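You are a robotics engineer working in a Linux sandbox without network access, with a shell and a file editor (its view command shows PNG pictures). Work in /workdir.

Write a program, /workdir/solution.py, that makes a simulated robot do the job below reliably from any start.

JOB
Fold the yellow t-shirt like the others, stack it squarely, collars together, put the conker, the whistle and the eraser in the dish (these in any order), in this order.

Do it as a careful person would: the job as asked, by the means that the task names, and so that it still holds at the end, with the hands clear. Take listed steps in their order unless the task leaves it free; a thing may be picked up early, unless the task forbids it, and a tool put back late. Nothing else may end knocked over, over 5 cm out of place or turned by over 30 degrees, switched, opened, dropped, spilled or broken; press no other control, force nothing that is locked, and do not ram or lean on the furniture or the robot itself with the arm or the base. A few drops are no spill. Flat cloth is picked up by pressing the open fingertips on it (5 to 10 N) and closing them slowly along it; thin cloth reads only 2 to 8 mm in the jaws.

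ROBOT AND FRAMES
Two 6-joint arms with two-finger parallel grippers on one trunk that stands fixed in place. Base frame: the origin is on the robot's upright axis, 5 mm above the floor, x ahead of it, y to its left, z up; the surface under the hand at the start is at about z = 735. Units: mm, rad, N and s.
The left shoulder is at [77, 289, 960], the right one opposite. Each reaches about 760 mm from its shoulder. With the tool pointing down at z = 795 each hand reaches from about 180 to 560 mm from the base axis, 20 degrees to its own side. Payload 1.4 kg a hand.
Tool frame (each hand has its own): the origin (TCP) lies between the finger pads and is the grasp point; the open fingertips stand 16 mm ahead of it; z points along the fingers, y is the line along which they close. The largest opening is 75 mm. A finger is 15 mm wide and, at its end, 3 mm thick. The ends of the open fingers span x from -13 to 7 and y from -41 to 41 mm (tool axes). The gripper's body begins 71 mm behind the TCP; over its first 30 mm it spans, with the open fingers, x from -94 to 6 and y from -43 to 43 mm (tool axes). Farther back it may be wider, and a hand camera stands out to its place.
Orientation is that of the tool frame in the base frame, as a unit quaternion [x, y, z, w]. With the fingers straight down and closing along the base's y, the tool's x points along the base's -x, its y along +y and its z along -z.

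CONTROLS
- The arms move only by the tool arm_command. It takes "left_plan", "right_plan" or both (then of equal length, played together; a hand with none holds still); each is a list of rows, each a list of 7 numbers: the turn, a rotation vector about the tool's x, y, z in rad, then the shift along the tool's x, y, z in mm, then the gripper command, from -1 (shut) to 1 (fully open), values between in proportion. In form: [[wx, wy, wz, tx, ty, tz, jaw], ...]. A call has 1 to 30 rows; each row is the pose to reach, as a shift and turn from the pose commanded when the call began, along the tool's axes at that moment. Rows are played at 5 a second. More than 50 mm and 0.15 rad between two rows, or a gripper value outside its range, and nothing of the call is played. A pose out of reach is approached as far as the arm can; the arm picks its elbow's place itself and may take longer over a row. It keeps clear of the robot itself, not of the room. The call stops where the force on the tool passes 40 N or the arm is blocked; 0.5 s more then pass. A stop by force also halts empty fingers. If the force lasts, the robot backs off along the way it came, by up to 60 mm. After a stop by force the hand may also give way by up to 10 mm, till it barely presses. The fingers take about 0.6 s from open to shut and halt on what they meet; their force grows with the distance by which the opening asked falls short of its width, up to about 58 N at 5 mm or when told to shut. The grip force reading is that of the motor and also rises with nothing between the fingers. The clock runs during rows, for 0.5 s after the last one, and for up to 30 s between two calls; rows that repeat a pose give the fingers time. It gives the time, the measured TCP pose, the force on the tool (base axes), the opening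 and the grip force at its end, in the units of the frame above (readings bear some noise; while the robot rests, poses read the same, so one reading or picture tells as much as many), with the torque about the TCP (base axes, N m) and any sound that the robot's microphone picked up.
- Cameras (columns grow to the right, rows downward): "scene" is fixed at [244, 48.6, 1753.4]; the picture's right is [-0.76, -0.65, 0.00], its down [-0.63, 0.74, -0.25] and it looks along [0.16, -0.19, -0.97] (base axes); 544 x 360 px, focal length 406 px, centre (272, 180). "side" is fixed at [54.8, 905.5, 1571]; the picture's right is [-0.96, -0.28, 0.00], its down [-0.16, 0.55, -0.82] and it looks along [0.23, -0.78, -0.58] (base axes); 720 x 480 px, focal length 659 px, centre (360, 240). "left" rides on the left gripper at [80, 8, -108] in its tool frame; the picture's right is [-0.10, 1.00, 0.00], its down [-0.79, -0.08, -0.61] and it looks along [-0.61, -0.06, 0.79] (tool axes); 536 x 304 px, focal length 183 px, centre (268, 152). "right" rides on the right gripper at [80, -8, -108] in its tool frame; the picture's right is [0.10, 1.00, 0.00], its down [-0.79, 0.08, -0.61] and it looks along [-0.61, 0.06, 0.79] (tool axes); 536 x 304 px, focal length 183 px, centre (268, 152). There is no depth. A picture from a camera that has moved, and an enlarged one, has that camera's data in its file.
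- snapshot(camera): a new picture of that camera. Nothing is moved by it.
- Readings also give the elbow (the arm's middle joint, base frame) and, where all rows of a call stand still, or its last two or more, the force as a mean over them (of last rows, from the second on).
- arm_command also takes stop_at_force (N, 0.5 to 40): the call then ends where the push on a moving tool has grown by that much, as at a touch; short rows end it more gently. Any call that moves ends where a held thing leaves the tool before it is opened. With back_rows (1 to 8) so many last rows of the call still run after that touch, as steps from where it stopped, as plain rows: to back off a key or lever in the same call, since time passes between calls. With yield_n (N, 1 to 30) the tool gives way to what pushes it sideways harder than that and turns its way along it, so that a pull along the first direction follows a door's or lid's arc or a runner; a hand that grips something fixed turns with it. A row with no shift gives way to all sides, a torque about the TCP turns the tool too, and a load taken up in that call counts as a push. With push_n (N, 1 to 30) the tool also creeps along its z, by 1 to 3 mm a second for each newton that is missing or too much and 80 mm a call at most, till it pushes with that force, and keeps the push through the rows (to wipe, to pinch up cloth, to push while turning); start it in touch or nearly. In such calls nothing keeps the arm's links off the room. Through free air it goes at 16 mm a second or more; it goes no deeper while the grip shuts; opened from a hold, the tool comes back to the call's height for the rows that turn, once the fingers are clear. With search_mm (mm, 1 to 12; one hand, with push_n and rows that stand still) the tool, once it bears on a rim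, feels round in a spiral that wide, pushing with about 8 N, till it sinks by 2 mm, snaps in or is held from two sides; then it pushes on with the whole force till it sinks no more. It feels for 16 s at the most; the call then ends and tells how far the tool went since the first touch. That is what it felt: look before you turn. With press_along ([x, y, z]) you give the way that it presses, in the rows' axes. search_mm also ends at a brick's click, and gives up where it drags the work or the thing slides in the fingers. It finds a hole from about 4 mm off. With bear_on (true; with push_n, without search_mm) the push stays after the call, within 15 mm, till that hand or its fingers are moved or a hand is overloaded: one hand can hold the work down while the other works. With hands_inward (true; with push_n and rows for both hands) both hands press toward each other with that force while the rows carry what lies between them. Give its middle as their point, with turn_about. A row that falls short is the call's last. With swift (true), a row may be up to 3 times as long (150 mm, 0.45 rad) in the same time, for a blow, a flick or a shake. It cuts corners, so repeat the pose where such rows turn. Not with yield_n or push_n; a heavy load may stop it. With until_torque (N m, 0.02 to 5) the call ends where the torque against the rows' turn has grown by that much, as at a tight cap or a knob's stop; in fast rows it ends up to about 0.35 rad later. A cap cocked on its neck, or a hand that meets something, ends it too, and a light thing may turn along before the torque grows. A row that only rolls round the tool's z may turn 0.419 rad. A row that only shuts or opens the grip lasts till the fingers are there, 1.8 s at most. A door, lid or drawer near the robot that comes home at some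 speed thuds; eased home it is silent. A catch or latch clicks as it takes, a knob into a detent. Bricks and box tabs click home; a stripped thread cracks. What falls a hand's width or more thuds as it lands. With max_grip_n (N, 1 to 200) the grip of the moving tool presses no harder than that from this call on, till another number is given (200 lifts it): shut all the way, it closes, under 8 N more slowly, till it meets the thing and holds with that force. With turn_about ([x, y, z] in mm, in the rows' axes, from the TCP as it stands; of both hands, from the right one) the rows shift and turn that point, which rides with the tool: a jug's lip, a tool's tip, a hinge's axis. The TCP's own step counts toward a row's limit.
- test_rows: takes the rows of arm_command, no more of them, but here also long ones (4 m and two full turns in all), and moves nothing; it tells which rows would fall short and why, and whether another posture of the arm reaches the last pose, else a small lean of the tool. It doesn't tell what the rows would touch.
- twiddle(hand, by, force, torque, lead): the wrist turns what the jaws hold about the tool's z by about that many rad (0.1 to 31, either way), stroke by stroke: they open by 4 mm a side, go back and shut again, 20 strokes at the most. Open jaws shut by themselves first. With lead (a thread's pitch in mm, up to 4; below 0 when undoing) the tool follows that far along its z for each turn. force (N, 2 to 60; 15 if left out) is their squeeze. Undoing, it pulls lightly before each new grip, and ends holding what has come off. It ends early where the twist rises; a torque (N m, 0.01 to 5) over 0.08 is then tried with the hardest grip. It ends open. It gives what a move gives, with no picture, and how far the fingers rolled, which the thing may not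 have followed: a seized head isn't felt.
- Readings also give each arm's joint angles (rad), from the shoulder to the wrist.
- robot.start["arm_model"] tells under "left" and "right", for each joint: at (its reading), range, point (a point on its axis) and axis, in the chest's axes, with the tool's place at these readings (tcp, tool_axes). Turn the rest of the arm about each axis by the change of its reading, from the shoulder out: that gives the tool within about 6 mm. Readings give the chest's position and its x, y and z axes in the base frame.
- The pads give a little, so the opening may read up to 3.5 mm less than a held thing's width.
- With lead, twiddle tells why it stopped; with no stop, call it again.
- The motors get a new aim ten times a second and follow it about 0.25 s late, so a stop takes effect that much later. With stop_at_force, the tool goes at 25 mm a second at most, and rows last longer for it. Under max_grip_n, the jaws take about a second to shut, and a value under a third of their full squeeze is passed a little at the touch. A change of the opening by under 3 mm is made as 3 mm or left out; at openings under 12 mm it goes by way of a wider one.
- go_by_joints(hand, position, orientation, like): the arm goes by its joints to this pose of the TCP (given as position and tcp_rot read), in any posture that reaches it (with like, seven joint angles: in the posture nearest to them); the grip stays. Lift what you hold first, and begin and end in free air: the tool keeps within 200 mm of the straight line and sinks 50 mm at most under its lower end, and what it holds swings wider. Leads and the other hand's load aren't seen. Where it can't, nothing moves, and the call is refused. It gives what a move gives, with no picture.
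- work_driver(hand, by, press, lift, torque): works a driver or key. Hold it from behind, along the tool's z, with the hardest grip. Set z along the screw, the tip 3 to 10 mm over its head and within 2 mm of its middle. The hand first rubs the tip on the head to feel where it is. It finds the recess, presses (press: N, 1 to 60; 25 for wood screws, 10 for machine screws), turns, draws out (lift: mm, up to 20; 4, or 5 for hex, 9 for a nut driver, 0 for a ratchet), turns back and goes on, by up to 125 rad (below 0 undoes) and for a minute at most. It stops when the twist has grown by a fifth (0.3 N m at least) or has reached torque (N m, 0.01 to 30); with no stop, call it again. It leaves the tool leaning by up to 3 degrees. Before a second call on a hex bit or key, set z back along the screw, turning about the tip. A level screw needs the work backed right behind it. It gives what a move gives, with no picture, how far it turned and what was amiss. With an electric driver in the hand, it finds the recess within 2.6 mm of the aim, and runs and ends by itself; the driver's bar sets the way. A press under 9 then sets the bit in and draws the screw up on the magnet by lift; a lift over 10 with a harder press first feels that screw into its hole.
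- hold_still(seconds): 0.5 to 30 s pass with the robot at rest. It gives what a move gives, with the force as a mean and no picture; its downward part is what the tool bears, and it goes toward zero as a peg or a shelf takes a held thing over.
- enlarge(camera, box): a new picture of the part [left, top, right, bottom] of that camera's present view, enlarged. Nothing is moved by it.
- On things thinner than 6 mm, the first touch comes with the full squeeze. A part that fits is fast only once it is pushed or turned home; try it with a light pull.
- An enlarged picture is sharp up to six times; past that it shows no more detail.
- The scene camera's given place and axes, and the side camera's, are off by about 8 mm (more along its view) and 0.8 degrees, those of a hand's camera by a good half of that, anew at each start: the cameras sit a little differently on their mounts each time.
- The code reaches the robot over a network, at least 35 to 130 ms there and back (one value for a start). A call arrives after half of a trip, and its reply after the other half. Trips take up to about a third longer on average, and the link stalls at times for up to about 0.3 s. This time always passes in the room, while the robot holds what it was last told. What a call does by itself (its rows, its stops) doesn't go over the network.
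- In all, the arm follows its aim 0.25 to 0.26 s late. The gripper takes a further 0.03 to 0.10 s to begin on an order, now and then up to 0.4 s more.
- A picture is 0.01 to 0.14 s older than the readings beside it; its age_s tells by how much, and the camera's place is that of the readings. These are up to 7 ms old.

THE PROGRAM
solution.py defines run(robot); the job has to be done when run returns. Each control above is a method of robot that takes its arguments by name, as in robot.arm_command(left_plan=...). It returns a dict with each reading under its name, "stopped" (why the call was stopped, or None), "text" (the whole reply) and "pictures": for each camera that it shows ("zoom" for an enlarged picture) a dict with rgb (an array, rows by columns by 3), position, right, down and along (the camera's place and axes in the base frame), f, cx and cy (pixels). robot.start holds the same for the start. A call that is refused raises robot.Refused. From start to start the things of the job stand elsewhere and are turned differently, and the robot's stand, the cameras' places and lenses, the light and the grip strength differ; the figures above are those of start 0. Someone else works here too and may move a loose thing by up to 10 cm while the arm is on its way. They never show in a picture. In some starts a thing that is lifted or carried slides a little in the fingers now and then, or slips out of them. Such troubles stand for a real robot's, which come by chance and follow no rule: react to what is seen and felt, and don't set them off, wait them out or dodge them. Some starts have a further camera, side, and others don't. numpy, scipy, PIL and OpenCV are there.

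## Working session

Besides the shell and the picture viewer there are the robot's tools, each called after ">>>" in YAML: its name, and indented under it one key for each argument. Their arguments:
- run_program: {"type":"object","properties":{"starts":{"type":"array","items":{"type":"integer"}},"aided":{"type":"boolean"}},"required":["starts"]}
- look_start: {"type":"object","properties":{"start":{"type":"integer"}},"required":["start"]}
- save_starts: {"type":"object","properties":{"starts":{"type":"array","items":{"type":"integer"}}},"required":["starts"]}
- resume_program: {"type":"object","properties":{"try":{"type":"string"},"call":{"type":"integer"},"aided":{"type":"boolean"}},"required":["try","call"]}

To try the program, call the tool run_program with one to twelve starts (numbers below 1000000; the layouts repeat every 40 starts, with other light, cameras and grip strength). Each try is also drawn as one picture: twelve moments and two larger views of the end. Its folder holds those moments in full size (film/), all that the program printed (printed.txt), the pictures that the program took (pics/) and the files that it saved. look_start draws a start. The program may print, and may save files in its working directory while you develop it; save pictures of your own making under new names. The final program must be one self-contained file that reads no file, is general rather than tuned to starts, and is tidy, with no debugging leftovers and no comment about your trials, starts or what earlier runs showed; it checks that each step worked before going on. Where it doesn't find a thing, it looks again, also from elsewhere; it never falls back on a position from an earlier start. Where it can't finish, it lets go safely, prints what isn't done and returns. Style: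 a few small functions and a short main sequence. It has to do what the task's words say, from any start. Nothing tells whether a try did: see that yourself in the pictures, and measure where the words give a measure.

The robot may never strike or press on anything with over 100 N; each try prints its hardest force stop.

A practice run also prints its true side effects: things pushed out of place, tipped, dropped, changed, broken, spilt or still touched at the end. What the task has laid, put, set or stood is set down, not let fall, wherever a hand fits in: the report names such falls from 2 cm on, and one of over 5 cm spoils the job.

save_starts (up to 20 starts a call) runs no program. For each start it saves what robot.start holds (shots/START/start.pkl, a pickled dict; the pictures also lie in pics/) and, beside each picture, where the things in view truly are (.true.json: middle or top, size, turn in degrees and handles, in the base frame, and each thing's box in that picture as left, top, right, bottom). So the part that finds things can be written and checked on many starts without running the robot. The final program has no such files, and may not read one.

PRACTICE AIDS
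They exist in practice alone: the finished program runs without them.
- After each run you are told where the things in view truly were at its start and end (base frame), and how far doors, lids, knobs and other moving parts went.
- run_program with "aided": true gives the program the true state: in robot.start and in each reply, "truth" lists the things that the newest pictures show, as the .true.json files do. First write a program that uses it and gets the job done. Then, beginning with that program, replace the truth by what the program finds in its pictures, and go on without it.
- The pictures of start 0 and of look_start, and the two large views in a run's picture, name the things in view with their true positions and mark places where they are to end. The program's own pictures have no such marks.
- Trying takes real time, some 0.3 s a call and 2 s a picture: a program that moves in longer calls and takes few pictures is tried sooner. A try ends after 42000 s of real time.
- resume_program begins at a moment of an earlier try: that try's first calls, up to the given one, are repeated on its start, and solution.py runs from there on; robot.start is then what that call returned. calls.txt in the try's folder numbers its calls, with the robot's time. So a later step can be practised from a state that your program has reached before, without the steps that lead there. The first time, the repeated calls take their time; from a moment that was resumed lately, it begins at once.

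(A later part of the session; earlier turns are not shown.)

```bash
HANG = 208  # how far the doubled shirt hangs below the hands
SIDE_GRIPS = {hand: Grip(CROSS_FOLD, 142 * side, 85, 15, 0, 50, 0, EMPTY) for hand, side in SIDE.items()}
EDGE_GRIPS = {"left": Grip(CROSS_FOLD + 14, 92, 0, 32, 0, 55, 0, 3), "right": Grip(425, 77, 90, 30, 0, 62, 25, 3)}
DOUBLED = mirrored([(CROSS_FOLD, 167), *SHIRT[1:5], (398, 166), (438, 166), *SHIRT[7:12]])
DOUBLED_LINES = {("yellow", "table"): dotted(DOUBLED, 6), ("print", "yellow"): dotted(APPLE, 10)}


def covered(doubled, points):
    along, left, _ = doubled.local(points).T
    return (along > CROSS_FOLD - 50) & (along < 495) & (abs(left) < 290)


def plan_doubled(scene, floor, places):
    """Where to lay the shirt doubled, with its collar to the right: on free table, in easy reach of both hands."""
    left, right, options = scene.body.left, scene.body.right, []
    footprint = np.array(list(product(range(CROSS_FOLD, 490, 15), range(-100, 261, 20), [0])))
    shoulder = EDGE_GRIPS["right"]
    for x, y, heading in product(range(440, 621, 10), range(-60, 241, 10), range(-100, -49, 10)):
        doubled = Frame(Frame(np.array([x, y, scene.height]), heading).at(-shoulder.along, -shoulder.left), heading)
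        first, last = (doubled.at(along, SIDE_GRIPS["right"].left) for along in (CROSS_FOLD + HANG, CROSS_FOLD))
        strains = [2 * (right.stretch(doubled.at(*shoulder[:2])) - 595), right.stretch(last) - 620, 2 * (285 - last[0]),
                   2 * (285 - first[0]), left.stretch(doubled.at(*EDGE_GRIPS["left"][:2])) - 490]
        in_the_way = sum(covered(doubled, thing.core) for thing in scene.things)
        no_room = max(15 * in_the_way - np.sum(~covered(doubled, places + [0, 15, 0])), 0)
        cost = np.sum(np.maximum(strains, 0) ** 2) / 40 + 4 * np.sum(floor.room_at(doubled.world(footprint)) == 0)
        options.append((y / 100 - abs(heading + 80) / 10 - cost - 25 * in_the_way - 6 * no_room, doubled))
    return best(options, "there is no room for folding")


def make_room(scene, shirt):
    """Choose the place for the doubled shirt, and set aside the small things that lie there."""
    floor = Floor(scene, shirt)
    grid = np.array(list(product(range(270, 500, 20), range(-400, 200, 20), [scene.height])))
    places = grid[(floor.room_at(grid) > 28) & (shirt.local(grid)[:, 1] < -290)]
    doubled = plan_doubled(scene, floor, places)
    places = places[~covered(doubled, places + [0, 15, 0])]
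    merits = np.minimum(floor.room_at(places), 45) / 3 - distance(places, scene.dish.origin) / 100
    for count in range(6):
        in_the_way = [thing for thing in scene.loose() if covered(doubled, thing.core)]
        if not in_the_way or not len(places):
            break
        attempt(scene, put_aside, in_the_way[count % len(in_the_way)], list(zip(places, merits)))
        scene.survey()
    return doubled


def bring_near(scene, shirt):
    """Slide the shirt with the left fingertips till the right hand reaches its side."""
    body, left = scene.body, scene.body.left
    for _ in range(3):
        too_far = body.right.stretch(shirt.at(*SIDE_GRIPS["right"][:2])) - 632
        if too_far < 0:
            break
        start, shift = shirt.at(170, -110, 2), (1.25 * too_far + 30) * level(-125)
        first, last = (left.leaned(tip, tool_axes(left.bearing(start)), OPEN) for tip in (start, start + shift))
        get_ready(body, ["left"])
        body.glide(200, left=left.above(first, 40))
        body.glide(80, left=[left.above(first, 3), first._replace(press=5), last._replace(press=5), last,
                             left.above(last, 60)])
        park(body)
        expected = Frame(shirt.origin + 0.8 * shift, shirt.heading)
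        shirt = relocate([scene.eyes.look("scene")], SHIRT_LINES, expected) or expected
    return shirt


def fold_across(scene, shirt, doubled):
    """Lift the shirt by its middle, so that it hangs double, and lay it down with the hem half underneath."""
    body = scene.body
    shirt = pinch(scene, shirt, SHIRT_LINES, SIDE_GRIPS)
    askew = {hand: heading_of(-arm.goal.axes[:, 0]) - shirt.heading for hand, arm in body.arms.items()}

    def pair(frame, along, height, lean):
        headings = {"left": max(frame.heading + askew["left"], -40), "right": max(frame.heading + askew["right"], 70)}
        return {hand: arm.leaned(frame.at(along, SIDE_GRIPS[hand].left, height), tool_axes(headings[hand]), by=lean)
                for hand, arm in body.arms.items()}

    collar = CROSS_FOLD + HANG + 16
    start, end = Frame(shirt.at(CROSS_FOLD, 0), shirt.heading), Frame(doubled.at(collar, 0), doubled.heading)
    last = pair(doubled, CROSS_FOLD + 14, 10, 38)
    last["right"] = body.right.above(last["right"], lowest(last["right"].axes))
    carry_cloth(body, 160, pair(start, 0, 110, 50), *(pair(frame, 0, HANG + 45, 65) for frame in start.toward(end, 5)))
    carry_cloth(body, 110, pair(end, 0, HANG, 65), pair(end, 80 - HANG, 80, 55), last)
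    release(body)
    seen = (relocate([scene.eyes.close_up(doubled.at(335, 0), 290)], DOUBLED_LINES, doubled)
            or relocate(list(look_round(scene.eyes, ["left"])), DOUBLED_LINES, doubled))
    if not seen:
        raise Trouble("the fold across did not come out flat")
    return seen


# ---------------------------------------------------------------- the sides, folded under on the pile

FOLDED_HEIGHT = 38.0
# The left hand's way over the pile: toward the collar, to the left, and above the pile's top.
WAY = np.array([(-87.0, 155, 340), (-87, -85, 170), (-91, 20, 88), (-95, 80, 28)])
FULL_STRETCH = 775.0


def edge_pair(body, frame, span, height, roll):
    """The hands on the left edge's fold line; the left one rolls about that line, so its pleat isn't twisted."""
    left, tip, tilt = body.left, frame.at(0, 0, height), EDGE_GRIPS["left"].tilt
    rolled = [turn(level(frame.heading) * np.radians(-angle)) @ tool_axes(frame.heading, tilt)
              for angle in np.arange(roll, 92, 2)]
    stretched = turn(UP * np.radians(left.bearing(tip) - frame.heading + 90 - tilt)) @ rolled[-1]
    axes = next((axes for axes in rolled if left.reaches(tip, axes, 0.08)), stretched if roll > 50 else rolled[0])
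    aloft = np.clip((height - 120) / 110, 0, 1)
    return {"left": left.leaned(tip, axes),
            "right": body.right.leaned(frame.at(span, -17, height + 6 * aloft), tool_axes(frame.heading + 80, 14 + 12 * aloft))}


def fold_onto_pile(scene, doubled):
    """Hang the doubled shirt from its left edge, trail its right side onto the pile, and come back over it."""
    body, left, right, pile = scene.body, scene.body.left, scene.body.right, scene.pile
    pinch(scene, doubled, DOUBLED_LINES, EDGE_GRIPS)
    span, way = distance(left.goal.tip, right.goal.tip) + 4, WAY + PILE.height * UP
    while left.stretch(pile.world(way[1])) > FULL_STRETCH and way[1, 1] < -40:
        way[1] += [0, 2, 0.7]
    start = Frame(np.r_[left.goal.tip[:2], scene.height], doubled.heading)
    over = [Frame(pile.at(along, across), pile.heading) for along, across, _ in way]
    flight = [edge_pair(body, frame, span, way[0, 2] + 10, 15 * k) for k, frame in enumerate(start.toward(over[0], 5))]
    laying = [edge_pair(body, frame, span, height, 60) for frame, height in zip(over, way[:, 2])]
    carry_cloth(body, 150, edge_pair(body, start, span, 110, 0), *flight[:-1], laying[0])
    carry_cloth(body, 100, laying[1])
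    carry_cloth(body, 100, *laying[2:])
    parted = right.goal._replace(jaw=14)
    body.glide(60, right=[parted, parted, right.leaned(parted.tip + 40 * level(pile.heading), parted.axes)])
    release(body)
    scene.pile_height += FOLDED_HEIGHT


def lies_square(scene):
    """Whether the folded shirt's edges are seen within 25 mm of the pile's."""
    picture = scene.eyes.close_up(scene.pile.at(0, 0, scene.pile_height), 230)
    blobs = [blob for blob in picture.blobs("yellow", scene.height + PILE.height + FOLDED_HEIGHT / 2)
             if distance(blob.core, scene.pile.origin) < 150]
    if not blobs:
        return False
    points = scene.pile.local(blobs[0].points)[:, :2]
    edges = np.array([points.max(axis=0), -points.min(axis=0)])
    return np.abs(edges - [PILE.length / 2 + 4, PILE.width / 2 + 4]).max() < 25


def run(robot):
    scene = Scene(robot)
    steps = ["folding and stacking the t-shirt", "putting the conker, the whistle and the eraser in the dish"]
    try:
        shirt = calibrate(scene.body, scene.eyes)
        scene.height = shirt.origin[2]
        scene.survey(THING_COUNT)
        place = make_room(scene, shirt)
        doubled = fold_across(scene, bring_near(scene, shirt), place)
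        scene.survey()
        fold_onto_pile(scene, doubled)
        if not lies_square(scene):
            print("Not done: the t-shirt is on the pile, but its edges are not seen to lie square with it.")
        del steps[0]
        fill_dish(scene)
    except (Trouble, robot.Refused) as trouble:
        print(f"Not done: {', and '.join(steps)}; {trouble}.")
        with suppress(Trouble, robot.Refused):
            let_go(scene)
            for hand in HANDS[::-1]:
                park(scene.body, [hand])
EOF
python3 - <<'EOF'
import sys,re; sys.path.insert(0,'/workdir/tools')
from ed import *
rep('p1','from itertools import product','from itertools import chain, product')
rep('p1','OPEN = 75.0\n','OPEN = 75.0\nEMPTY, THIN = 0.8, 8.0  # shut jaws read less than this with nothing, and with no more than cloth, in them\n')
rep('p4','THING_HEIGHT = 22.0\n','THING_HEIGHT = 22.0\nGRASP_HEIGHT = 4.0\n')
rep('p2','''        return (points - self.origin) @ turn(UP * np.radians(self.heading))
''','''        return (points - self.origin) @ turn(UP * np.radians(self.heading))

    def toward(self, other, count):
        return list(map(Frame, np.linspace(self.origin, other.origin, count), np.linspace(self.heading, other.heading, count)))
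''')
rep('p2','''    def places(self, cells):''','''    def cells(self, points):
        cells = (self.frame.local(points)[..., :2] - self.corner) / self.step
        return np.int32(np.clip(cells, 0, np.array(self.points.shape[1::-1]) - 1))

    def places(self, cells):''')
s=open('/workdir/dev/x0.py').read()
s=s[:s.index('def run(robot)')]+'''def wrap(name,before=None,after=None):
    f=globals()[name]
    def g(*a,**k):
        if before: before(*a,**k)
        r=f(*a,**k)
        if after: after(r,*a,**k)
        return r
    globals()[name]=g
def top_view(scene,tag='top'):
    pic=X.eyes.close_up(scene.pile.at(0,0,70),230); ch=Chart(Frame(scene.pile.at(0,0,78),scene.pile.heading),160,150,1.0)
    im=np.uint8(pic.sample(pic.rgb,ch.points)).transpose(1,0,2)[::-1,::-1,::-1].copy()
    cv2.rectangle(im,(150-95,160-115),(150+95,160+115),(255,0,255),1); cv2.imwrite(f'x_{tag}.png',im)
    L=scene.pile.local(next(pic.blobs('yellow',scene.height+81)).points); print('FINAL',L.min(0)[:2].round(),L.max(0)[:2].round(),np.ptp(L,axis=0)[:2].round())
def instrument():
    global spot_shirt,register,adjust,relocate,lies_square
    X.n=X.c=0
    def cal0(body,eyes): X.body,X.eyes=body,eyes
    def cal(shirt,body,eyes):
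        if X.fake: return
        X.T=truth_all(X.robot); pickle.dump(list(X.T.values()),open('first.pkl','wb'))
        try: X.true=true_shirt(X.T)
        except KeyError: X.true=shirt
        print('CAL',shirt.origin-X.true.origin,round(shirt.heading-X.true.heading,1),np.degrees(body.left.offsets),np.degrees(body.right.offsets))
    wrap('calibrate',cal0,cal)
    wrap('plan_doubled',None,lambda h,scene,fl,pl:print('PLAN',h.at(425,77)[:2].round(),h.heading,'rS',round(X.body.right.stretch(h.at(425,77))),'block',sum(covered(h,t.core) for t in scene.things),'places',np.sum(~covered(h,pl+[0,15,0]))))
    wrap('look_round',lambda *a:None)
    if X.fake:
        X.T=truth_all(X.robot); spot_shirt=lambda p:true_shirt(X.T); register=lambda *a:(); adjust=lambda e,s,v:s; lies_square=lambda s:True
        real=relocate; relocate=lambda p,l,f:real(p,l,f) if l is DISH_LINES else f
        return
    fits=[]; wrap('fit_outline',None,lambda r,*a:fits.append(r[0]))
    def rel(r,p,l,f):
        name,at=('dish',(0,0)) if l is DISH_LINES else ('shirt',(230,0)) if l is SHIRT_LINES else ('half',(335,85))
        print('SEEN',name,p[0].camera[0],round(max(fits)*12/sum(map(len,l.values())),1),r and f.local(r.at(*at))[:2].round(),r and round(r.heading-f.heading)); fits.clear()
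    wrap('relocate',None,rel)
    def closed(r,body,cloth,grips,poses,force):
        for h,p in poses.items(): print('PINCH',h,body.arms[h].gap,round(heading_of(-p.axes[:,0])-cloth.heading),round(tilt_of(p.axes))); X.n+=1; X.pics and snap(h,'p%d'%X.n)
    wrap('close_on',None,closed)
    def carried(r,body,*a):
        X.c+=1; tag=['2hang',None,'6hang','7over',None][X.c-1]
        if not tag: print('HOLD',body.left.gap,body.right.gap)
        elif X.pics: zoom('side' if 'side' in X.cams else 'scene',(body.left.tip+body.right.tip)/2*[1,1,0]+[0,0,900],260,tag)
    wrap('carry_cloth',None,carried)
    wrap('fold_across',None,lambda h,*a:report('half',zoom('scene',h.at(335,0),290,'3half'),h))
    def stacked(r,scene,h): zoom('side',scene.pile.at(0,0,60),160,'9end'); report('end',zoom('scene',scene.pile.at(0,0,60),170,'9end'),scene.pile); top_view(scene)
    wrap('fold_onto_pile',None,stacked)
    def appr(r,scene,thing,hands): X.grasp=r; print('THING',r[1].hand[0],thing.core[:2].round(),round(thing.length),round(thing.width),(r[0].core-thing.core)[:2].round(),'h',round(heading_of(-r[2].axes[:,0])),r[3])
    wrap('approach',None,appr)
    real_take=take
    def logged_take(*a):
        X.grasp=None
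        try: return real_take(*a)
        finally:
            if X.grasp: _,arm,pose,_=X.grasp; print('GOT',arm.gap,((arm.tip-pose.tip)@pose.axes).round()); X.n+=1; (X.pics or arm.gap<THIN) and snap(arm.hand,'g%d'%X.n)
    globals()['take']=logged_take
    wrap('fill_dish',None,lambda r,scene:zoom('scene',scene.dish.origin,90,'dish'))
main=run
def run(robot):
    X.fake=type(robot).__name__=='Fake'
    if not X.fake: sys.stdout=open('out.txt','w',buffering=1)
    X.robot=robot; X.cams=robot.start['pictures']; X.id=start_id(robot); X.pics=True; keep=dict(globals())
    try: instrument(); experiment(robot)
    except Exception: traceback.print_exc(file=sys.stdout)
    sys.stdout=sys.__stdout__; globals().update(keep)
'''
open('/workdir/dev/x0.py','w').write(s)
open('/workdir/dev/e9.py','w').write('''
def experiment(robot): main(robot)
''')
open('/workdir/dev/e10.py','w').write('''
def experiment(robot):
    scene=Scene(robot); shirt=calibrate(scene.body,scene.eyes); scene.height=shirt.origin[2]; scene.survey(3)
    if X.id in(1,3,5,6,12,19) or X.fake:
        for k,p in enumerate(look_round(scene.eyes,HANDS[::-1])):
            cv2.imwrite(f'x_round{k}.png',p.rgb[...,::-1]); F=[scene.find(p,PILE),scene.find(p,DISH)]
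            print('ROUND',k,[f and (f.origin-g.origin)[:2].round().tolist() for f,g in zip(F,(scene.pile,scene.dish))],[round(min(distance(t.core,o.core) for o in scene.things)) for t in scene.find_things(p)])
    make_room(scene,shirt); scene.pile_height+=38; fill_dish(scene)
''')
EOF
sed -i 's/5 if s.strip else 2,/5,/' tools/fake.py; cat dev/keys.py | cut -c1-300; ./mk.sh dev/e9.py && time tools/dry.sh "PLAN|Not done"
```

```text
KEYS={244.0: 0, 288.2: 1, 217.4: 2, 300.8: 3, 880.2: 4, 328.1: 5, 138.5: 6, 161.8: 7, 324.4: 8, 100.5: 9, 109.5: 10, 656.5: 11, 410.4: 12, 225.0: 13, 35.1: 14, 336.0: 15, 305.8: 16, 794.6: 17, 877.0: 18, 222.1: 19, 204.7: 41, 277.3: 42, 298.3: 46, 203.3: 49, 343.9: 52, 248.8: 54, 478.9: 59, 175.4: 8
def start_id(robot):
    p=robot.start['pictures'].get('scene') or robot.snapshot(camera='scene')['pictures']['scene']
    return KEYS.get(float(p['position'][0]))
PLAN [530.  70.] -80 rS 598 block 0 places 71 {0: 1}
PLAN [530.  60.] -90 rS 592 block 0 places 74 {1: 1}
PLAN [510.  80.] -90 rS 589 block 0 places 89 {2: 1}
PLAN [510.  80.] -90 rS 589 block 0 places 104 {3: 1}
PLAN [510.  80.] -90 rS 589 block 1 places 114 {4: 1}
PLAN [510.  80.] -90 rS 589 block 0 places 80 {5: 1}
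PLAN [500. 110.] -90 rS 601 block 3 places 144 {6: 1}
PLAN [540.  50.] -80 rS 594 block 0 places 55 {7: 1}
PLAN [500. 110.] -90 rS 601 block 1 places 138 {8: 1}
PLAN [500.  80.] -90 rS 581 block 0 places 116 {9: 1}
PLAN [540.  50.] -80 rS 594 block 0 places 82 {10: 1}
PLAN [510.  80.] -90 rS 589 block 1 places 118 {11: 1}
PLAN [500.  90.] -90 rS 588 block 0 places 64 {12: 1}
PLAN [510.  80.] -90 rS 589 block 0 places 110 {13: 1}
PLAN [510.  80.] -90 rS 589 block 0 places 51 {14: 1}
PLAN [500. 100.] -90 rS 595 block 2 places 136 {15: 1}
PLAN [510.  80.] -90 rS 589 block 0 places 111 {16: 1}
PLAN [500. 100.] -90 rS 595 block 0 places 75 {17: 1}
PLAN [510.  80.] -90 rS 589 block 0 places 88 {18: 1}
PLAN [500. 110.] -90 rS 601 block 2 places 78 {19: 1}
real	1m38.563s
user	3m6.242s
sys	0m6.527s
```

```bash
cd /workdir && ls && cat mk.sh && wc -l dev/*.py && cat dev/p1.py dev/p2.py
```

```text
dev
mk.sh
old
pics
runs
shots
solution.py
start0
tools
view
#!/bin/bash
cd /workdir; cat dev/p1.py dev/p2.py dev/p[3-9].py dev/keys.py dev/x0.py "$@" > solution.py
   22 dev/e1.py
    8 dev/e10.py
   21 dev/e2.py
  109 dev/e3.py
   69 dev/e4.py
   45 dev/e5.py
   13 dev/e6.py
   29 dev/e7.py
   34 dev/e8.py
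    2 dev/e9.py
    4 dev/keys.py
  141 dev/lib0.py
  276 dev/p1.py
  305 dev/p2.py
   63 dev/p3.py
  134 dev/p4.py
  138 dev/p5.py
  252 dev/p6.py
   92 dev/x0.py
 1757 total
"""Fold the yellow t-shirt, stack it on the pile, then put the three small things in the dish.

Units are mm, N and s; headings and tilts are in degrees. A hand's place is that of its fingertips.
"""
from collections import namedtuple
from contextlib import suppress
from itertools import chain, product

import cv2
import numpy as np
from scipy.spatial import cKDTree
from scipy.spatial.transform import Rotation


class Trouble(Exception):
    """A step could not be done."""


class Slipped(Trouble):
    """A move ended as something slid out of the fingers."""


# ---------------------------------------------------------------- arms

HANDS = ("left", "right")
SIDE = {"left": 1, "right": -1}
MOUNT = {hand: np.array([60.0, 300.0 * side, 960.0]) for hand, side in SIDE.items()}
UP = np.array([0.0, 0.0, 1.0])
TIP = np.array([4.0, 0.0, 16.0])  # the fingertips, from the TCP in the tool's axes
BOOM = np.array([76.0, 0.0, -124.0])  # the hand's camera, from the fingertips
OPEN = 75.0
EMPTY, THIN = 0.8, 8.0  # shut jaws read less than this with nothing, and with no more than cloth, in them
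JOINT_MIN = np.array([-2.5, -1.5, 0.5, -1.5, 0.08, -2.02])
JOINT_MAX = np.array([2.5, 2.0, 3.0, 1.5, 3.06, 2.02])
JOINT_LAG = np.radians([0.22, 0.9, 0.58, 0.62, 0.48, 0.4])  # friction makes a joint trail by this
JOINT_STIFFNESS = np.array([80e3, 80e3, 80e3, 10e3, 10e3, 10e3])  # N mm / rad

Pose = namedtuple("Pose", "tip axes jaw press", defaults=(None, 0.0))


def unit(vector):
    return vector / np.linalg.norm(vector)


def distance(one, other):
    return np.linalg.norm(one - other, axis=-1)


def turn(vector):
    return Rotation.from_rotvec(vector).as_matrix()


def turn_of(matrix):
    return Rotation.from_matrix(matrix).as_rotvec()


def level(heading):
    return np.array([np.cos(np.radians(heading)), np.sin(np.radians(heading)), 0.0])


def heading_of(vector):
    return np.degrees(np.arctan2(vector[1], vector[0]))


def tool_axes(heading, tilt=0.0):
    """Fingers down, leaning by tilt toward heading, and closing across it."""
    return turn(UP * np.radians(heading)) @ turn([0, -np.radians(tilt), 0]) @ np.diag([-1.0, 1.0, -1.0])


def tilt_of(axes):
    return np.degrees(np.arccos(-axes[2, 2]))


def forward(hand, joints):
    """The fingertips, the tool's axes and the Jacobian at these six joint angles."""
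    side = SIDE[hand]
    links = [(0, 0, 0), (20, 0, 0), (0, 0, 264), (245, 0, 60), (74, 0, 0), (0, 0, 0)]
    hinges = np.array([(0, 0, -side), (0, 1, 0), (0, 1, 0), (0, 1, 0), (0, 0, side), (-side, 0, 0)])
    place, frame, places, pins = MOUNT[hand], np.eye(3), [], []
    for link, hinge, angle in zip(links, hinges, joints - np.pi / 2 * np.array([0, 0, 1, 0, 1, 0])):
        place = place + frame @ link
        places.append(place)
        pins.append(frame @ hinge)
        frame = frame @ turn(hinge * angle)
    axes = frame @ [[0, 0, 1], [0, 1, 0], [-1, 0, 0]]
    tip = place + axes @ (TIP + [44, 0, 166.3])
    return tip, axes, np.vstack([np.cross(pins, tip - np.array(places)).T, np.transpose(pins)])


def inverse(hand, tip, axes):
    """The joint angles for a pose; one out of reach gives angles outside the joints' ranges."""
    wrist = tip - axes @ (TIP + [44, 0, 166.3]) - MOUNT[hand]
    out, fingers = unit(wrist * [1, 1, 0]), axes[:, 2]
    swivel = np.arcsin(np.clip(fingers @ np.cross(UP, out), -1, 1))
    pitch = (np.arctan2(fingers @ out, fingers[2]) + 1) % (2 * np.pi) - 1
    ahead, above = wrist @ out - 20 - 74 * np.sin(pitch), wrist[2] - 74 * np.cos(pitch)
    upper, fore = 264.0, 252.2
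    bend = np.arccos(np.clip((ahead**2 + above**2 - upper**2 - fore**2) / (2 * upper * fore), -1, 1))
    shoulder = np.arctan2(ahead, above) - np.arctan2(fore * np.sin(bend), upper + fore * np.cos(bend))
    elbow = bend + np.arctan2(60, 245)
    unrolled = np.cos(pitch) * out - np.sin(pitch) * UP
    roll = np.arctan2(np.cross(unrolled, axes[:, 0]) @ fingers, unrolled @ axes[:, 0])
    side = SIDE[hand]
    return np.array([-side * np.arctan2(out[1], out[0]), shoulder, elbow, pitch - shoulder - elbow,
                     np.pi / 2 + side * swivel, -side * roll])


class Arm:
    """One arm: where it is sent, and how far its joints and its camera are off their readings."""

    def __init__(self, hand, readings):
        self.hand = hand
        self.offsets = np.zeros(6)
        self.lag = np.zeros(6)
        self.jaw = readings[hand + "_finger_gap"]
        self.read(readings)
        self.halt()

    def halt(self):
        self.command, self.joints, self.press = (self.tcp, self.tcp_axes), self.measured, 0.0

    def read(self, readings):
        self.measured = np.delete(readings[self.hand + "_joint angles"], 2)
        self.tcp = np.array(readings[self.hand + "_position"], float)
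        self.tcp_axes = Rotation.from_quat(readings[self.hand + "_tcp_rot"]).as_matrix()
        self.gap = readings[self.hand + "_finger_gap"]

    @property
    def goal(self):
        return Pose(*forward(self.hand, self.joints + self.offsets)[:2], self.jaw, self.press)

    @property
    def tip(self):
        return forward(self.hand, self.measured + self.offsets)[0]

    def bearing(self, point):
        return heading_of(point - MOUNT[self.hand])

    def stretch(self, point):
        return np.linalg.norm((point - MOUNT[self.hand])[:2])

    def solve(self, tip, axes):
        return inverse(self.hand, tip, axes) - self.offsets

    def reaches(self, tip, axes, spare=0.05):
        joints = self.solve(tip, axes)
        return bool(np.all(joints > JOINT_MIN + spare) and np.all(joints < JOINT_MAX - spare))

    def leaned(self, tip, axes, jaw=None, by=0):
        """The pose with the tool leaned outward by an angle, or as near to that as the reach allows."""
        for angle in sorted(range(-60, 102, 2), key=lambda angle: abs(angle - by)):
            leaning = turn(level(self.bearing(tip) - 90) * np.radians(angle)) @ axes
            if self.reaches(tip, leaning, 0.08):
                return Pose(tip, leaning, jaw)
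        raise Trouble(f"the {self.hand} hand cannot reach {np.round(tip)}")

    def above(self, pose, height):
        return self.leaned(pose.tip + height * UP, pose.axes, pose.jaw)

    def straight(self, start, end, count):
        """Steps (six joints, jaw, press) along a straight line."""
        twist, steps = turn_of(end.axes @ start.axes.T), []
        for part in np.arange(1, count + 1) / count:
            tip, jaw, press = (start[k] + part * (end[k] - start[k]) for k in (0, 2, 3))
            axes = turn(part * twist) @ start.axes
            if not self.reaches(tip, axes, 0.0):
                axes = self.leaned(tip, axes).axes
            steps.append(np.r_[self.solve(tip, axes), jaw, press])
        return steps

    def commands(self, steps):
        """For each step the TCP pose to command, which makes up for friction and adds the press."""
        joints, lag, commands = self.joints, self.lag, []
        for step in steps:
            lag = np.clip(lag + np.clip((step[:6] - joints) / 0.006, -1, 1), -1, 1)
            joints = step[:6]
            give = -forward(self.hand, joints)[2][2] * step[7] / JOINT_STIFFNESS
            aim = np.clip(joints + lag * JOINT_LAG + give, JOINT_MIN, JOINT_MAX)
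            tip, axes, _ = forward(self.hand, aim)
            commands.append((tip - axes @ TIP, axes, lag, step))
        return commands

    def rows(self, commands):
        origin, frame = self.command
        return [np.r_[turn_of(frame.T @ axes), frame.T @ (tcp - origin),
                      np.clip(2 * step[6] / OPEN - 1, -1, 1)].tolist() for tcp, axes, _, step in commands]

    def sent(self, command):
        *self.command, self.lag, step = command
        self.joints, self.jaw, self.press = step[:6], step[6], step[7]


class Body:
    """Both arms, moved together."""

    def __init__(self, robot):
        self.robot = robot
        self.arms = {hand: Arm(hand, robot.start) for hand in HANDS}
        self.left, self.right = self.arms.values()

    def read(self, readings):
        for arm in self.arms.values():
            arm.read(readings)

    def glide(self, speed=120.0, **paths):
        """Move each named hand straight through its poses (one, or a list), in step with the other."""
        paths = {hand: path if isinstance(path, list) else [path] for hand, path in paths.items()}
        last = {hand: self.arms[hand].goal for hand in paths}
        steps = {hand: [] for hand in paths}
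        for poses in zip(*paths.values()):
            ends = {hand: pose if pose.jaw is not None else pose._replace(jaw=last[hand].jaw)
                    for hand, pose in zip(paths, poses)}
            seconds = max(max(np.linalg.norm(end.tip - last[hand].tip) / speed, abs(end.press - last[hand].press) / 12,
                              np.linalg.norm(turn_of(end.axes @ last[hand].axes.T)) / 0.6)
                          for hand, end in ends.items())
            for hand, end in ends.items():
                steps[hand] += self.arms[hand].straight(last[hand], end, int(5 * seconds) + 1)
            last = ends
        self.play(steps)

    def follow(self, speed, *pairs):
        """Move both hands through pairs of poses."""
        self.glide(speed, **{hand: [pair[hand] for pair in pairs] for hand in HANDS})

    def swing(self, **poses):
        """Move each named hand to a pose by its joints, through free air."""
        spans = {}
        for hand, pose in poses.items():
            arm = self.arms[hand]
            if np.linalg.norm(arm.tip - arm.goal.tip) > 25:
                self.regain(arm)
            jaw = arm.jaw if pose.jaw is None else pose.jaw
            spans[hand] = np.r_[arm.joints, arm.jaw, 0], np.r_[arm.solve(pose.tip, pose.axes), jaw, 0]
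        count = max(int(np.abs(end - start)[:6].max() / 0.1) + 1 for start, end in spans.values())
        self.play({hand: np.linspace(*span, count + 1)[1:] for hand, span in spans.items()})

    def play(self, steps):
        """Play joint steps, halving any that is too long for one row."""
        arms = [self.arms[hand] for hand in steps]
        steps = [[np.r_[arm.joints, arm.jaw, arm.press], *steps[arm.hand]] for arm in arms]
        for _ in range(8):
            commands = [arm.commands(own[1:]) for arm, own in zip(arms, steps)]
            too_long = {k for arm, own in zip(arms, commands) for k, (a, b) in enumerate(zip([arm.command] + own, own))
                        if np.linalg.norm(b[0] - a[0]) > 48 or np.linalg.norm(turn_of(b[1] @ a[1].T)) > 0.14}
            if not too_long:
                break
            for k in sorted(too_long, reverse=True):
                for own in steps:
                    own.insert(k + 1, (own[k] + own[k + 1]) / 2)
        for first in range(0, len(commands[0]), 30):
            self.send(arms, [own[first:first + 30] for own in commands])

    def send(self, arms, commands):
        reply = self.robot.arm_command(**{arm.hand + "_plan": arm.rows(own) for arm, own in zip(arms, commands)})
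        self.read(reply)
        for arm, own in zip(arms, commands):
            arm.sent(own[-1])
            if reply["stopped"]:
                arm.halt()
        if reply["stopped"]:
            raise (Slipped if "left the tool" in reply["stopped"] else Trouble)(f"a move {reply['stopped']}")
        for arm in arms:
            if any(key.startswith(arm.hand + " hand out of reach") for key in reply):
                short = distance(arm.tip, arm.goal.tip)
                self.regain(arm)
                if short > 25:
                    raise Trouble(f"the {arm.hand} hand fell short of its goal")

    def regain(self, arm):
        """Give an arm whose commanded pose is in doubt a known one again: the pose that it is in."""
        with suppress(self.robot.Refused):
            reply = self.robot.go_by_joints(hand=arm.hand, position=arm.tcp.tolist(),
                                            orientation=Rotation.from_matrix(arm.tcp_axes).as_quat().tolist(),
                                            like=np.insert(arm.measured, 2, 0).tolist())
            arm.halt()
            self.read(reply)


# ---------------------------------------------------------------- pictures

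class Frame(namedtuple("Frame", "origin heading")):
    """A level frame: along its heading, to the left of it, and up."""

    def at(self, along, left, up=0.0):
        return self.world([along, left, up])

    def world(self, points):
        return self.origin + points @ turn(UP * np.radians(self.heading)).T

    def local(self, points):
        return (points - self.origin) @ turn(UP * np.radians(self.heading))

    def toward(self, other, count):
        return list(map(Frame, np.linspace(self.origin, other.origin, count), np.linspace(self.heading, other.heading, count)))


Blob = namedtuple("Blob", "frame length width points core")

# Tests on log(red / green), log(blue / green) and log(green), each taken against the table top's.
COLOURS = {
    "table": lambda r, b, v: (abs(r) < 0.055) & (abs(b) < 0.06),
    "yellow": lambda r, b, v: (abs(r - 0.21) < 0.13) & (b < -0.33),
    "print": lambda r, b, v: (r > 0.5) & (b < -0.12),
    "green": lambda r, b, v: (r < -0.03) & (r > -0.3) & (b < -0.15),
    "dish": lambda r, b, v: (r < -0.2) & (abs(b + 0.03) < 0.09),
    "warm": lambda r, b, v: (r > 0.27) & (b > -0.3),
}


def grown(mask, by):
    return cv2.dilate(mask.astype(np.uint8), np.ones((2 * by + 1, 2 * by + 1), np.uint8)) > 0


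def shrunk(mask, by):
    return ~grown(~mask, by)


def thinned(points, step):
    return np.unique(np.round(points / step), axis=0) * step


def log_colour(rgb):
    red, green, blue = np.log(cv2.GaussianBlur(np.float32(rgb), (0, 0), 0.8) + 2).transpose(2, 0, 1)
    return np.dstack([red - green, blue - green, green])


def table_colour(rgb):
    """The table top's colour in this camera, told from the greys by its distance to the shirt's yellow."""
    colour = log_colour(rgb).reshape(-1, 3)
    r, b, _ = colour.T
    yellow = (b < -0.29) & (abs(r - 0.1) < 0.12)
    expected = np.median(r[yellow]) - 0.2 if yellow.sum() > 300 else -0.1
    table = (abs(r - expected) < 0.06) & (abs(b - 0.05) < 0.1)
    return np.median(colour[table], axis=0) if table.sum() > 300 else np.array([-0.1, 0.05, 4.9])


class Picture(namedtuple("Picture", "camera joints rgb colour position axes focal centre")):
    """A picture and its camera; the columns of axes are the picture's right, down and depth."""

    def mask(self, name):
        return COLOURS[name](*self.colour.transpose(2, 0, 1))

    def moved(self, error):
        return self._replace(position=self.position + self.axes @ error[:3], axes=self.axes @ turn(error[3:]))

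    def project(self, points):
        seen = (points - self.position) @ self.axes
        return self.centre + self.focal * seen[..., :2] / np.maximum(seen[..., 2:], 1e-3)

    def cast(self, pixels, height):
        """The points at this height that show at the pixels."""
        rays = np.c_[(pixels - self.centre) / self.focal, np.ones(len(pixels))] @ self.axes.T
        return self.position + rays * (height - self.position[2]) / np.minimum(rays[:, 2:], -1e-3)

    def sample(self, image, points):
        """The image's values at a grid of points; zero where they are out of view."""
        pixels = np.float32(np.clip(self.project(points) - 0.5, -9, 9999))
        return cv2.remap(np.float32(image), pixels, None, cv2.INTER_LINEAR)

    def blobs(self, name, height):
        """The patches of a colour, as they would lie at this height, the largest first."""
        patches = cv2.findContours(np.uint8(shrunk(grown(self.mask(name), 1), 1)), cv2.RETR_EXTERNAL, cv2.CHAIN_APPROX_NONE)[0]
        for patch in sorted(patches, key=cv2.contourArea, reverse=True)[:40]:
            inside = cv2.drawContours(np.zeros(self.rgb.shape[:2], np.uint8), [patch], 0, 1, -1)
            points = self.cast(np.argwhere(inside)[:, ::-1] + 0.5, height)
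            depth = cv2.distanceTransform(inside, cv2.DIST_L2, 5)[inside > 0]
            middle, (length, width), angle = cv2.minAreaRect(np.float32(points[:, :2]))
            heading = (angle + 90 * (length < width) + 90) % 180 - 90
            yield Blob(Frame(np.r_[middle, height], heading), max(length, width), min(length, width),
                       points, np.average(points, axis=0, weights=depth**4))

    def border(self, inner, outer):
        """Pixels, to a fraction, where the colour is halfway between two neighbouring regions."""
        image = cv2.GaussianBlur(np.float32(self.rgb), (0, 0), 0.7)
        masks = [shrunk(self.mask(name), 1) for name in (inner, outer)]
        one, other = (cv2.GaussianBlur(image * mask[..., None], (0, 0), 2)
                      / (cv2.GaussianBlur(np.float32(mask), (0, 0), 2)[..., None] + 1e-9) for mask in masks)
        side = ((image - (one + other) / 2) * (one - other)).sum(-1)
        near = (grown(masks[0], 5) & grown(masks[1], 5))[:-1, :-1]
        here, found = side[:-1, :-1], []
        for beside, step in ((side[:-1, 1:], (1, 0)), (side[1:, :-1], (0, 1))):
            crossing = near & (here * beside < 0)
            part = here[crossing] / (here - beside)[crossing]
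            found.append(np.argwhere(crossing)[:, ::-1] + 0.5 + np.outer(part, step))
        return np.vstack(found)


class Eyes:
    """Takes pictures, and corrects their cameras' places by what has been learnt of their errors."""

    def __init__(self, body):
        self.body = body
        self.errors = {camera: np.zeros(6) for camera in ("scene", *HANDS)}
        self.table = {}

    def take(self, camera, box=None):
        robot, arm = self.body.robot, self.body.arms.get(camera)
        data = (robot.enlarge(camera=camera, box=box)["pictures"]["zoom"] if box
                else robot.snapshot(camera=camera)["pictures"][camera])
        if camera not in self.table:
            self.table[camera] = table_colour(data["rgb"])
        axes = Rotation.from_matrix(np.transpose([data["right"], data["down"], data["along"]])).as_matrix()
        return Picture(camera, arm and arm.measured, data["rgb"], log_colour(data["rgb"]) - self.table[camera],
                       np.array(data["position"], float), axes, data["f"], np.array([data["cx"], data["cy"]]))

    def corrected(self, picture):
        if picture.camera in HANDS:
            read_tip, read_axes, _ = forward(picture.camera, picture.joints)
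            tip, axes, _ = forward(picture.camera, picture.joints + self.body.arms[picture.camera].offsets)
            twist = axes @ read_axes.T
            picture = picture._replace(position=tip + twist @ (picture.position - read_tip), axes=twist @ picture.axes)
        return picture.moved(self.errors[picture.camera])

    def look(self, camera, box=None):
        return self.corrected(self.take(camera, box))

    def close_up(self, point, reach):
        """An enlarged picture from the scene camera of what lies within reach of a point."""
        wide = self.look("scene")
        pixels = np.clip(wide.project(point + reach * np.array([level(a) for a in range(0, 360, 20)])), 0, wide.rgb.shape[1::-1])
        return self.look("scene", np.int32([*pixels.min(axis=0), *pixels.max(axis=0)]).tolist())


class Chart:
    """A level grid round a frame's origin, on which pictures are laid out as seen from above."""

    def __init__(self, frame, reach_along, reach_left, step):
        self.frame, self.step, self.corner = frame, step, -np.array([reach_along, reach_left])
        along, left = np.meshgrid(np.arange(-reach_along, reach_along, step), np.arange(-reach_left, reach_left, step))
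        self.points = frame.world(np.dstack([along, left, np.zeros_like(along)]))

    def share(self, picture, name):
        return picture.sample(picture.mask(name), self.points)

    def cells(self, points):
        cells = (self.frame.local(points)[..., :2] - self.corner) / self.step
        return np.int32(np.clip(cells, 0, np.array(self.points.shape[1::-1]) - 1))

    def places(self, cells):
        """The base-frame points of cells given as (column, row)."""
        flat = self.corner + np.reshape(cells, (-1, 2)) * self.step
        return self.frame.world(np.c_[flat, np.zeros(len(flat))])


# ---------------------------------------------------------------- the spread shirt as a gauge

def mirrored(half):
    return np.vstack([half, np.array(half)[::-1] * [1, -1]])


def dotted(outline, height):
    corners = np.c_[outline, np.full(len(outline), height)]
    return np.vstack([np.linspace(a, b, int(np.linalg.norm(b - a)) + 1, endpoint=False)
                      for a, b in zip(corners, np.roll(corners, -1, axis=0))])


# The shirt's pattern from the middle of its hem: toward the collar, and to the left.
SHIRT = mirrored([(0, 166.5), (264, 167), (247.5, 204), (337, 260), (347, 254), (400, 163), (409, 143),
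                  (440, 65), (453, 54), (443, 45), (438, 30), (436, 10)])
APPLE = mirrored([(289 + 44.7 * np.sin(a), 18 + 27 * np.cos(a)) for a in np.radians(range(-130, 131, 10))])
SHIRT_LINES = {("yellow", "table"): dotted(SHIRT, 2.5), ("print", "yellow"): dotted(APPLE, 3.5)}
FINGER_ENDS = np.array([[1.5, -38.8, 0], [1.5, 38.8, 0]])  # of the open hand, from the fingertips' middle
TABLE_HEIGHT = 740.0  # roughly


def spot_shirt(pictures):
    """Roughly where the spread shirt lies, or None."""
    chart = Chart(Frame(np.array([550.0, 200.0, TABLE_HEIGHT]), 0.0), 600, 750, 5.0)
    evidence = np.clip(sum(chart.share(p, "yellow") - chart.share(p, "table") for p in pictures), -1, 1)
    matches = []
    for heading in range(-40, 41, 2):
        hem = Frame(-225 * level(heading), heading)
        inside = cv2.fillPoly(np.zeros((140, 140), np.float32), [np.int32(hem.world(dotted(SHIRT, 0))[:, :2] / 5 + 70.5)], 1)
        _, score, _, cell = cv2.minMaxLoc(cv2.matchTemplate(evidence, 2 * inside - grown(inside, 6), cv2.TM_CCORR))
        matches.append((score / inside.sum(), heading, chart.places(np.add(cell, 70))[0] + hem.origin))
    score, heading, origin = max(matches, key=lambda match: match[0])
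    return Frame(origin, heading) if score > 0.35 else None


def linearised(function, values):
    result = function(values)
    return result, np.array([function(values + nudge) - result for nudge in 1e-4 * np.eye(len(values))]) / 1e-4


def register(picture, shirt):
    """Where the camera must be for the shirt's lines to fall on those seen: (position, axes, covariance)."""
    lines = [(picture.border(*colours), shirt.world(dots)) for colours, dots in SHIRT_LINES.items()]
    error, prior = np.zeros(6), np.diag(np.repeat([30.0, 0.1], 3) ** -2)
    for scale in (20, 20, 12, 8, 5, 3, 2, 1, 1, 1):
        camera, normal, gradient = picture.moved(error), prior.copy(), prior @ error
        for seen, dots in lines:
            pixels = camera.project(dots)
            distance, nearest = cKDTree(pixels).query(seen)
            seen, nearest = seen[distance < 4 * scale + 4], nearest[distance < 4 * scale + 4]
            across = (pixels[nearest] - pixels[nearest - 1])[:, ::-1] * [1, -1]
            across /= np.linalg.norm(across, axis=1, keepdims=True) + 1e-9
            miss, slopes = linearised(lambda e: ((picture.moved(e).project(dots[nearest]) - seen) * across).sum(1), error)
            weighted = slopes * 0.1 / (scale**2 + miss**2)
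            normal += weighted @ slopes.T
            gradient += weighted @ miss
        error -= np.linalg.solve(normal, gradient)
    camera = picture.moved(error)
    return shirt.local(camera.position), turn(-UP * np.radians(shirt.heading)) @ camera.axes, np.linalg.inv(normal)


def finger_ends(picture):
    tip, axes, _ = forward(picture.camera, picture.joints)
    return tip + FINGER_ENDS @ axes.T


def see_finger_ends(pictures):
    """The pixels of the open fingers' ends: the tops of what is dark in all of one hand's pictures."""
    light, found = np.max([picture.rgb[..., 1] for picture in pictures], axis=0), []
    for column, row in np.int32(pictures[0].project(finger_ends(pictures[0]))):
        patch = cv2.resize(light[row - 22:row + 28, column - 22:column + 22], None, fx=4, fy=4)
        dark = np.uint8(patch < 0.6 * np.percentile(patch, 3) + 0.4 * np.median(patch))
        _, labels, sizes, _ = cv2.connectedComponentsWithStats(dark)
        rows, columns = np.nonzero(labels == 1 + np.argmax(sizes[1:, 4]))
        found.append([column - 22 + (columns[rows < rows.min() + 6].mean() + 0.5) / 4, row - 22 + rows.min() / 4])
    return np.array(found)


def adjust(eyes, shirt, views):
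    """Fit the shirt's place, the joints' offsets and the cameras' errors to the registered views."""
    arms = eyes.body.arms
    play = np.diag(np.repeat([1.5, 0.004], 3) ** 2)
    whiteners = [np.linalg.inv(np.linalg.cholesky(spread + play * (p.camera in HANDS))) for p, _, _, spread in views]
    own = [[view[0] for view in views if view[0].camera == hand] for hand in HANDS]
    fingers = [(pictures[-1], see_finger_ends(pictures)) for pictures in own if len(pictures) > 3]
    usual = {hand: forward(hand, inverse(hand, MOUNT[hand] + [320, 0, -100], tool_axes(0)))[2] for hand in HANDS}

    def adopt(values):
        eyes.errors = dict(zip(("scene", *HANDS), values[4:22].reshape(3, 6)))
        arms["left"].offsets, arms["right"].offsets = values[22:].reshape(2, 6)
        return Frame(values[:3], np.degrees(values[3]))

    def misfit(values):
        place = adopt(values)
        parts = [[(place.origin[2] - TABLE_HEIGHT) / 12]]
        parts += [error / np.repeat([8, 0.014], 3) * (1 + (camera in HANDS)) for camera, error in eyes.errors.items()]
        parts += [usual[hand] @ arm.offsets / np.repeat([5, 0.05], 3) for hand, arm in arms.items()]
        parts += [(p.moved(eyes.errors[p.camera]).project(finger_ends(p)) - seen).ravel() for p, seen in fingers]
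        for (picture, position, axes, _), whitener in zip(views, whiteners):
            camera = eyes.corrected(picture)
            parts.append(whitener @ np.r_[(place.world(position) - camera.position) @ camera.axes,
                                          turn_of(camera.axes.T @ turn(UP * values[3]) @ axes)])
        return np.concatenate(parts)

    guess = np.concatenate([shirt.origin, [np.radians(shirt.heading)], *eyes.errors.values(),
                            *(arm.offsets for arm in arms.values())])
    for tolerance in (30, 5, 3, 3):
        miss, slopes = linearised(misfit, guess)
        weighted = slopes / (1 + (miss / tolerance) ** 2)
        guess = guess - np.linalg.solve(weighted @ slopes.T, weighted @ miss)
    return adopt(guess)


def fit_outline(points, outlines, frame):
    """Shift and turn the frame till its dotted outlines lie on the points: (how many agree, frame)."""
    dots, along = np.vstack(outlines), np.vstack([line - np.roll(line, 1, axis=0) for line in outlines])
    tree, normals = cKDTree(dots[:, :2]), np.cross(along, UP) / np.linalg.norm(along, axis=1, keepdims=True)
    for scale in (30, 30, 20, 12, 8, 5, 3, 3):
        local = frame.local(points)
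        apart, nearest = tree.query(local[:, :2])
        miss = ((local - dots[nearest]) * normals[nearest]).sum(1)
        slopes = np.c_[normals[nearest, :2], np.cross(local, normals[nearest])[:, 2]].T
        weighted = slopes / (1 + (apart / scale) ** 2) ** 2
        ahead, left, angle = np.linalg.solve(weighted @ slopes.T + np.diag([1, 1, 1e4]), weighted @ miss)
        frame = Frame(frame.at(ahead, left), frame.heading + np.degrees(angle))
    return np.sum(apart < 6), frame


def relocate(pictures, lines, frame):
    """Where a pattern lies that is expected near this frame; None if too little of it is seen."""
    points = np.vstack([picture.cast(picture.border(*colours), frame.origin[2] + dots[0, 2])
                        for picture in pictures for colours, dots in lines.items()])
    dots = frame.world(np.vstack(list(lines.values())))
    points = thinned(points[cKDTree(dots).query(points)[0] < 110], 3)
    agreeing, frame = max((fit_outline(points, list(lines.values()), Frame(frame.at(*shift), frame.heading))
                           for shift in product((0, -60, 60), repeat=2)), key=lambda fit: fit[0])
    return frame if agreeing > len(dots) / 12 else None
```

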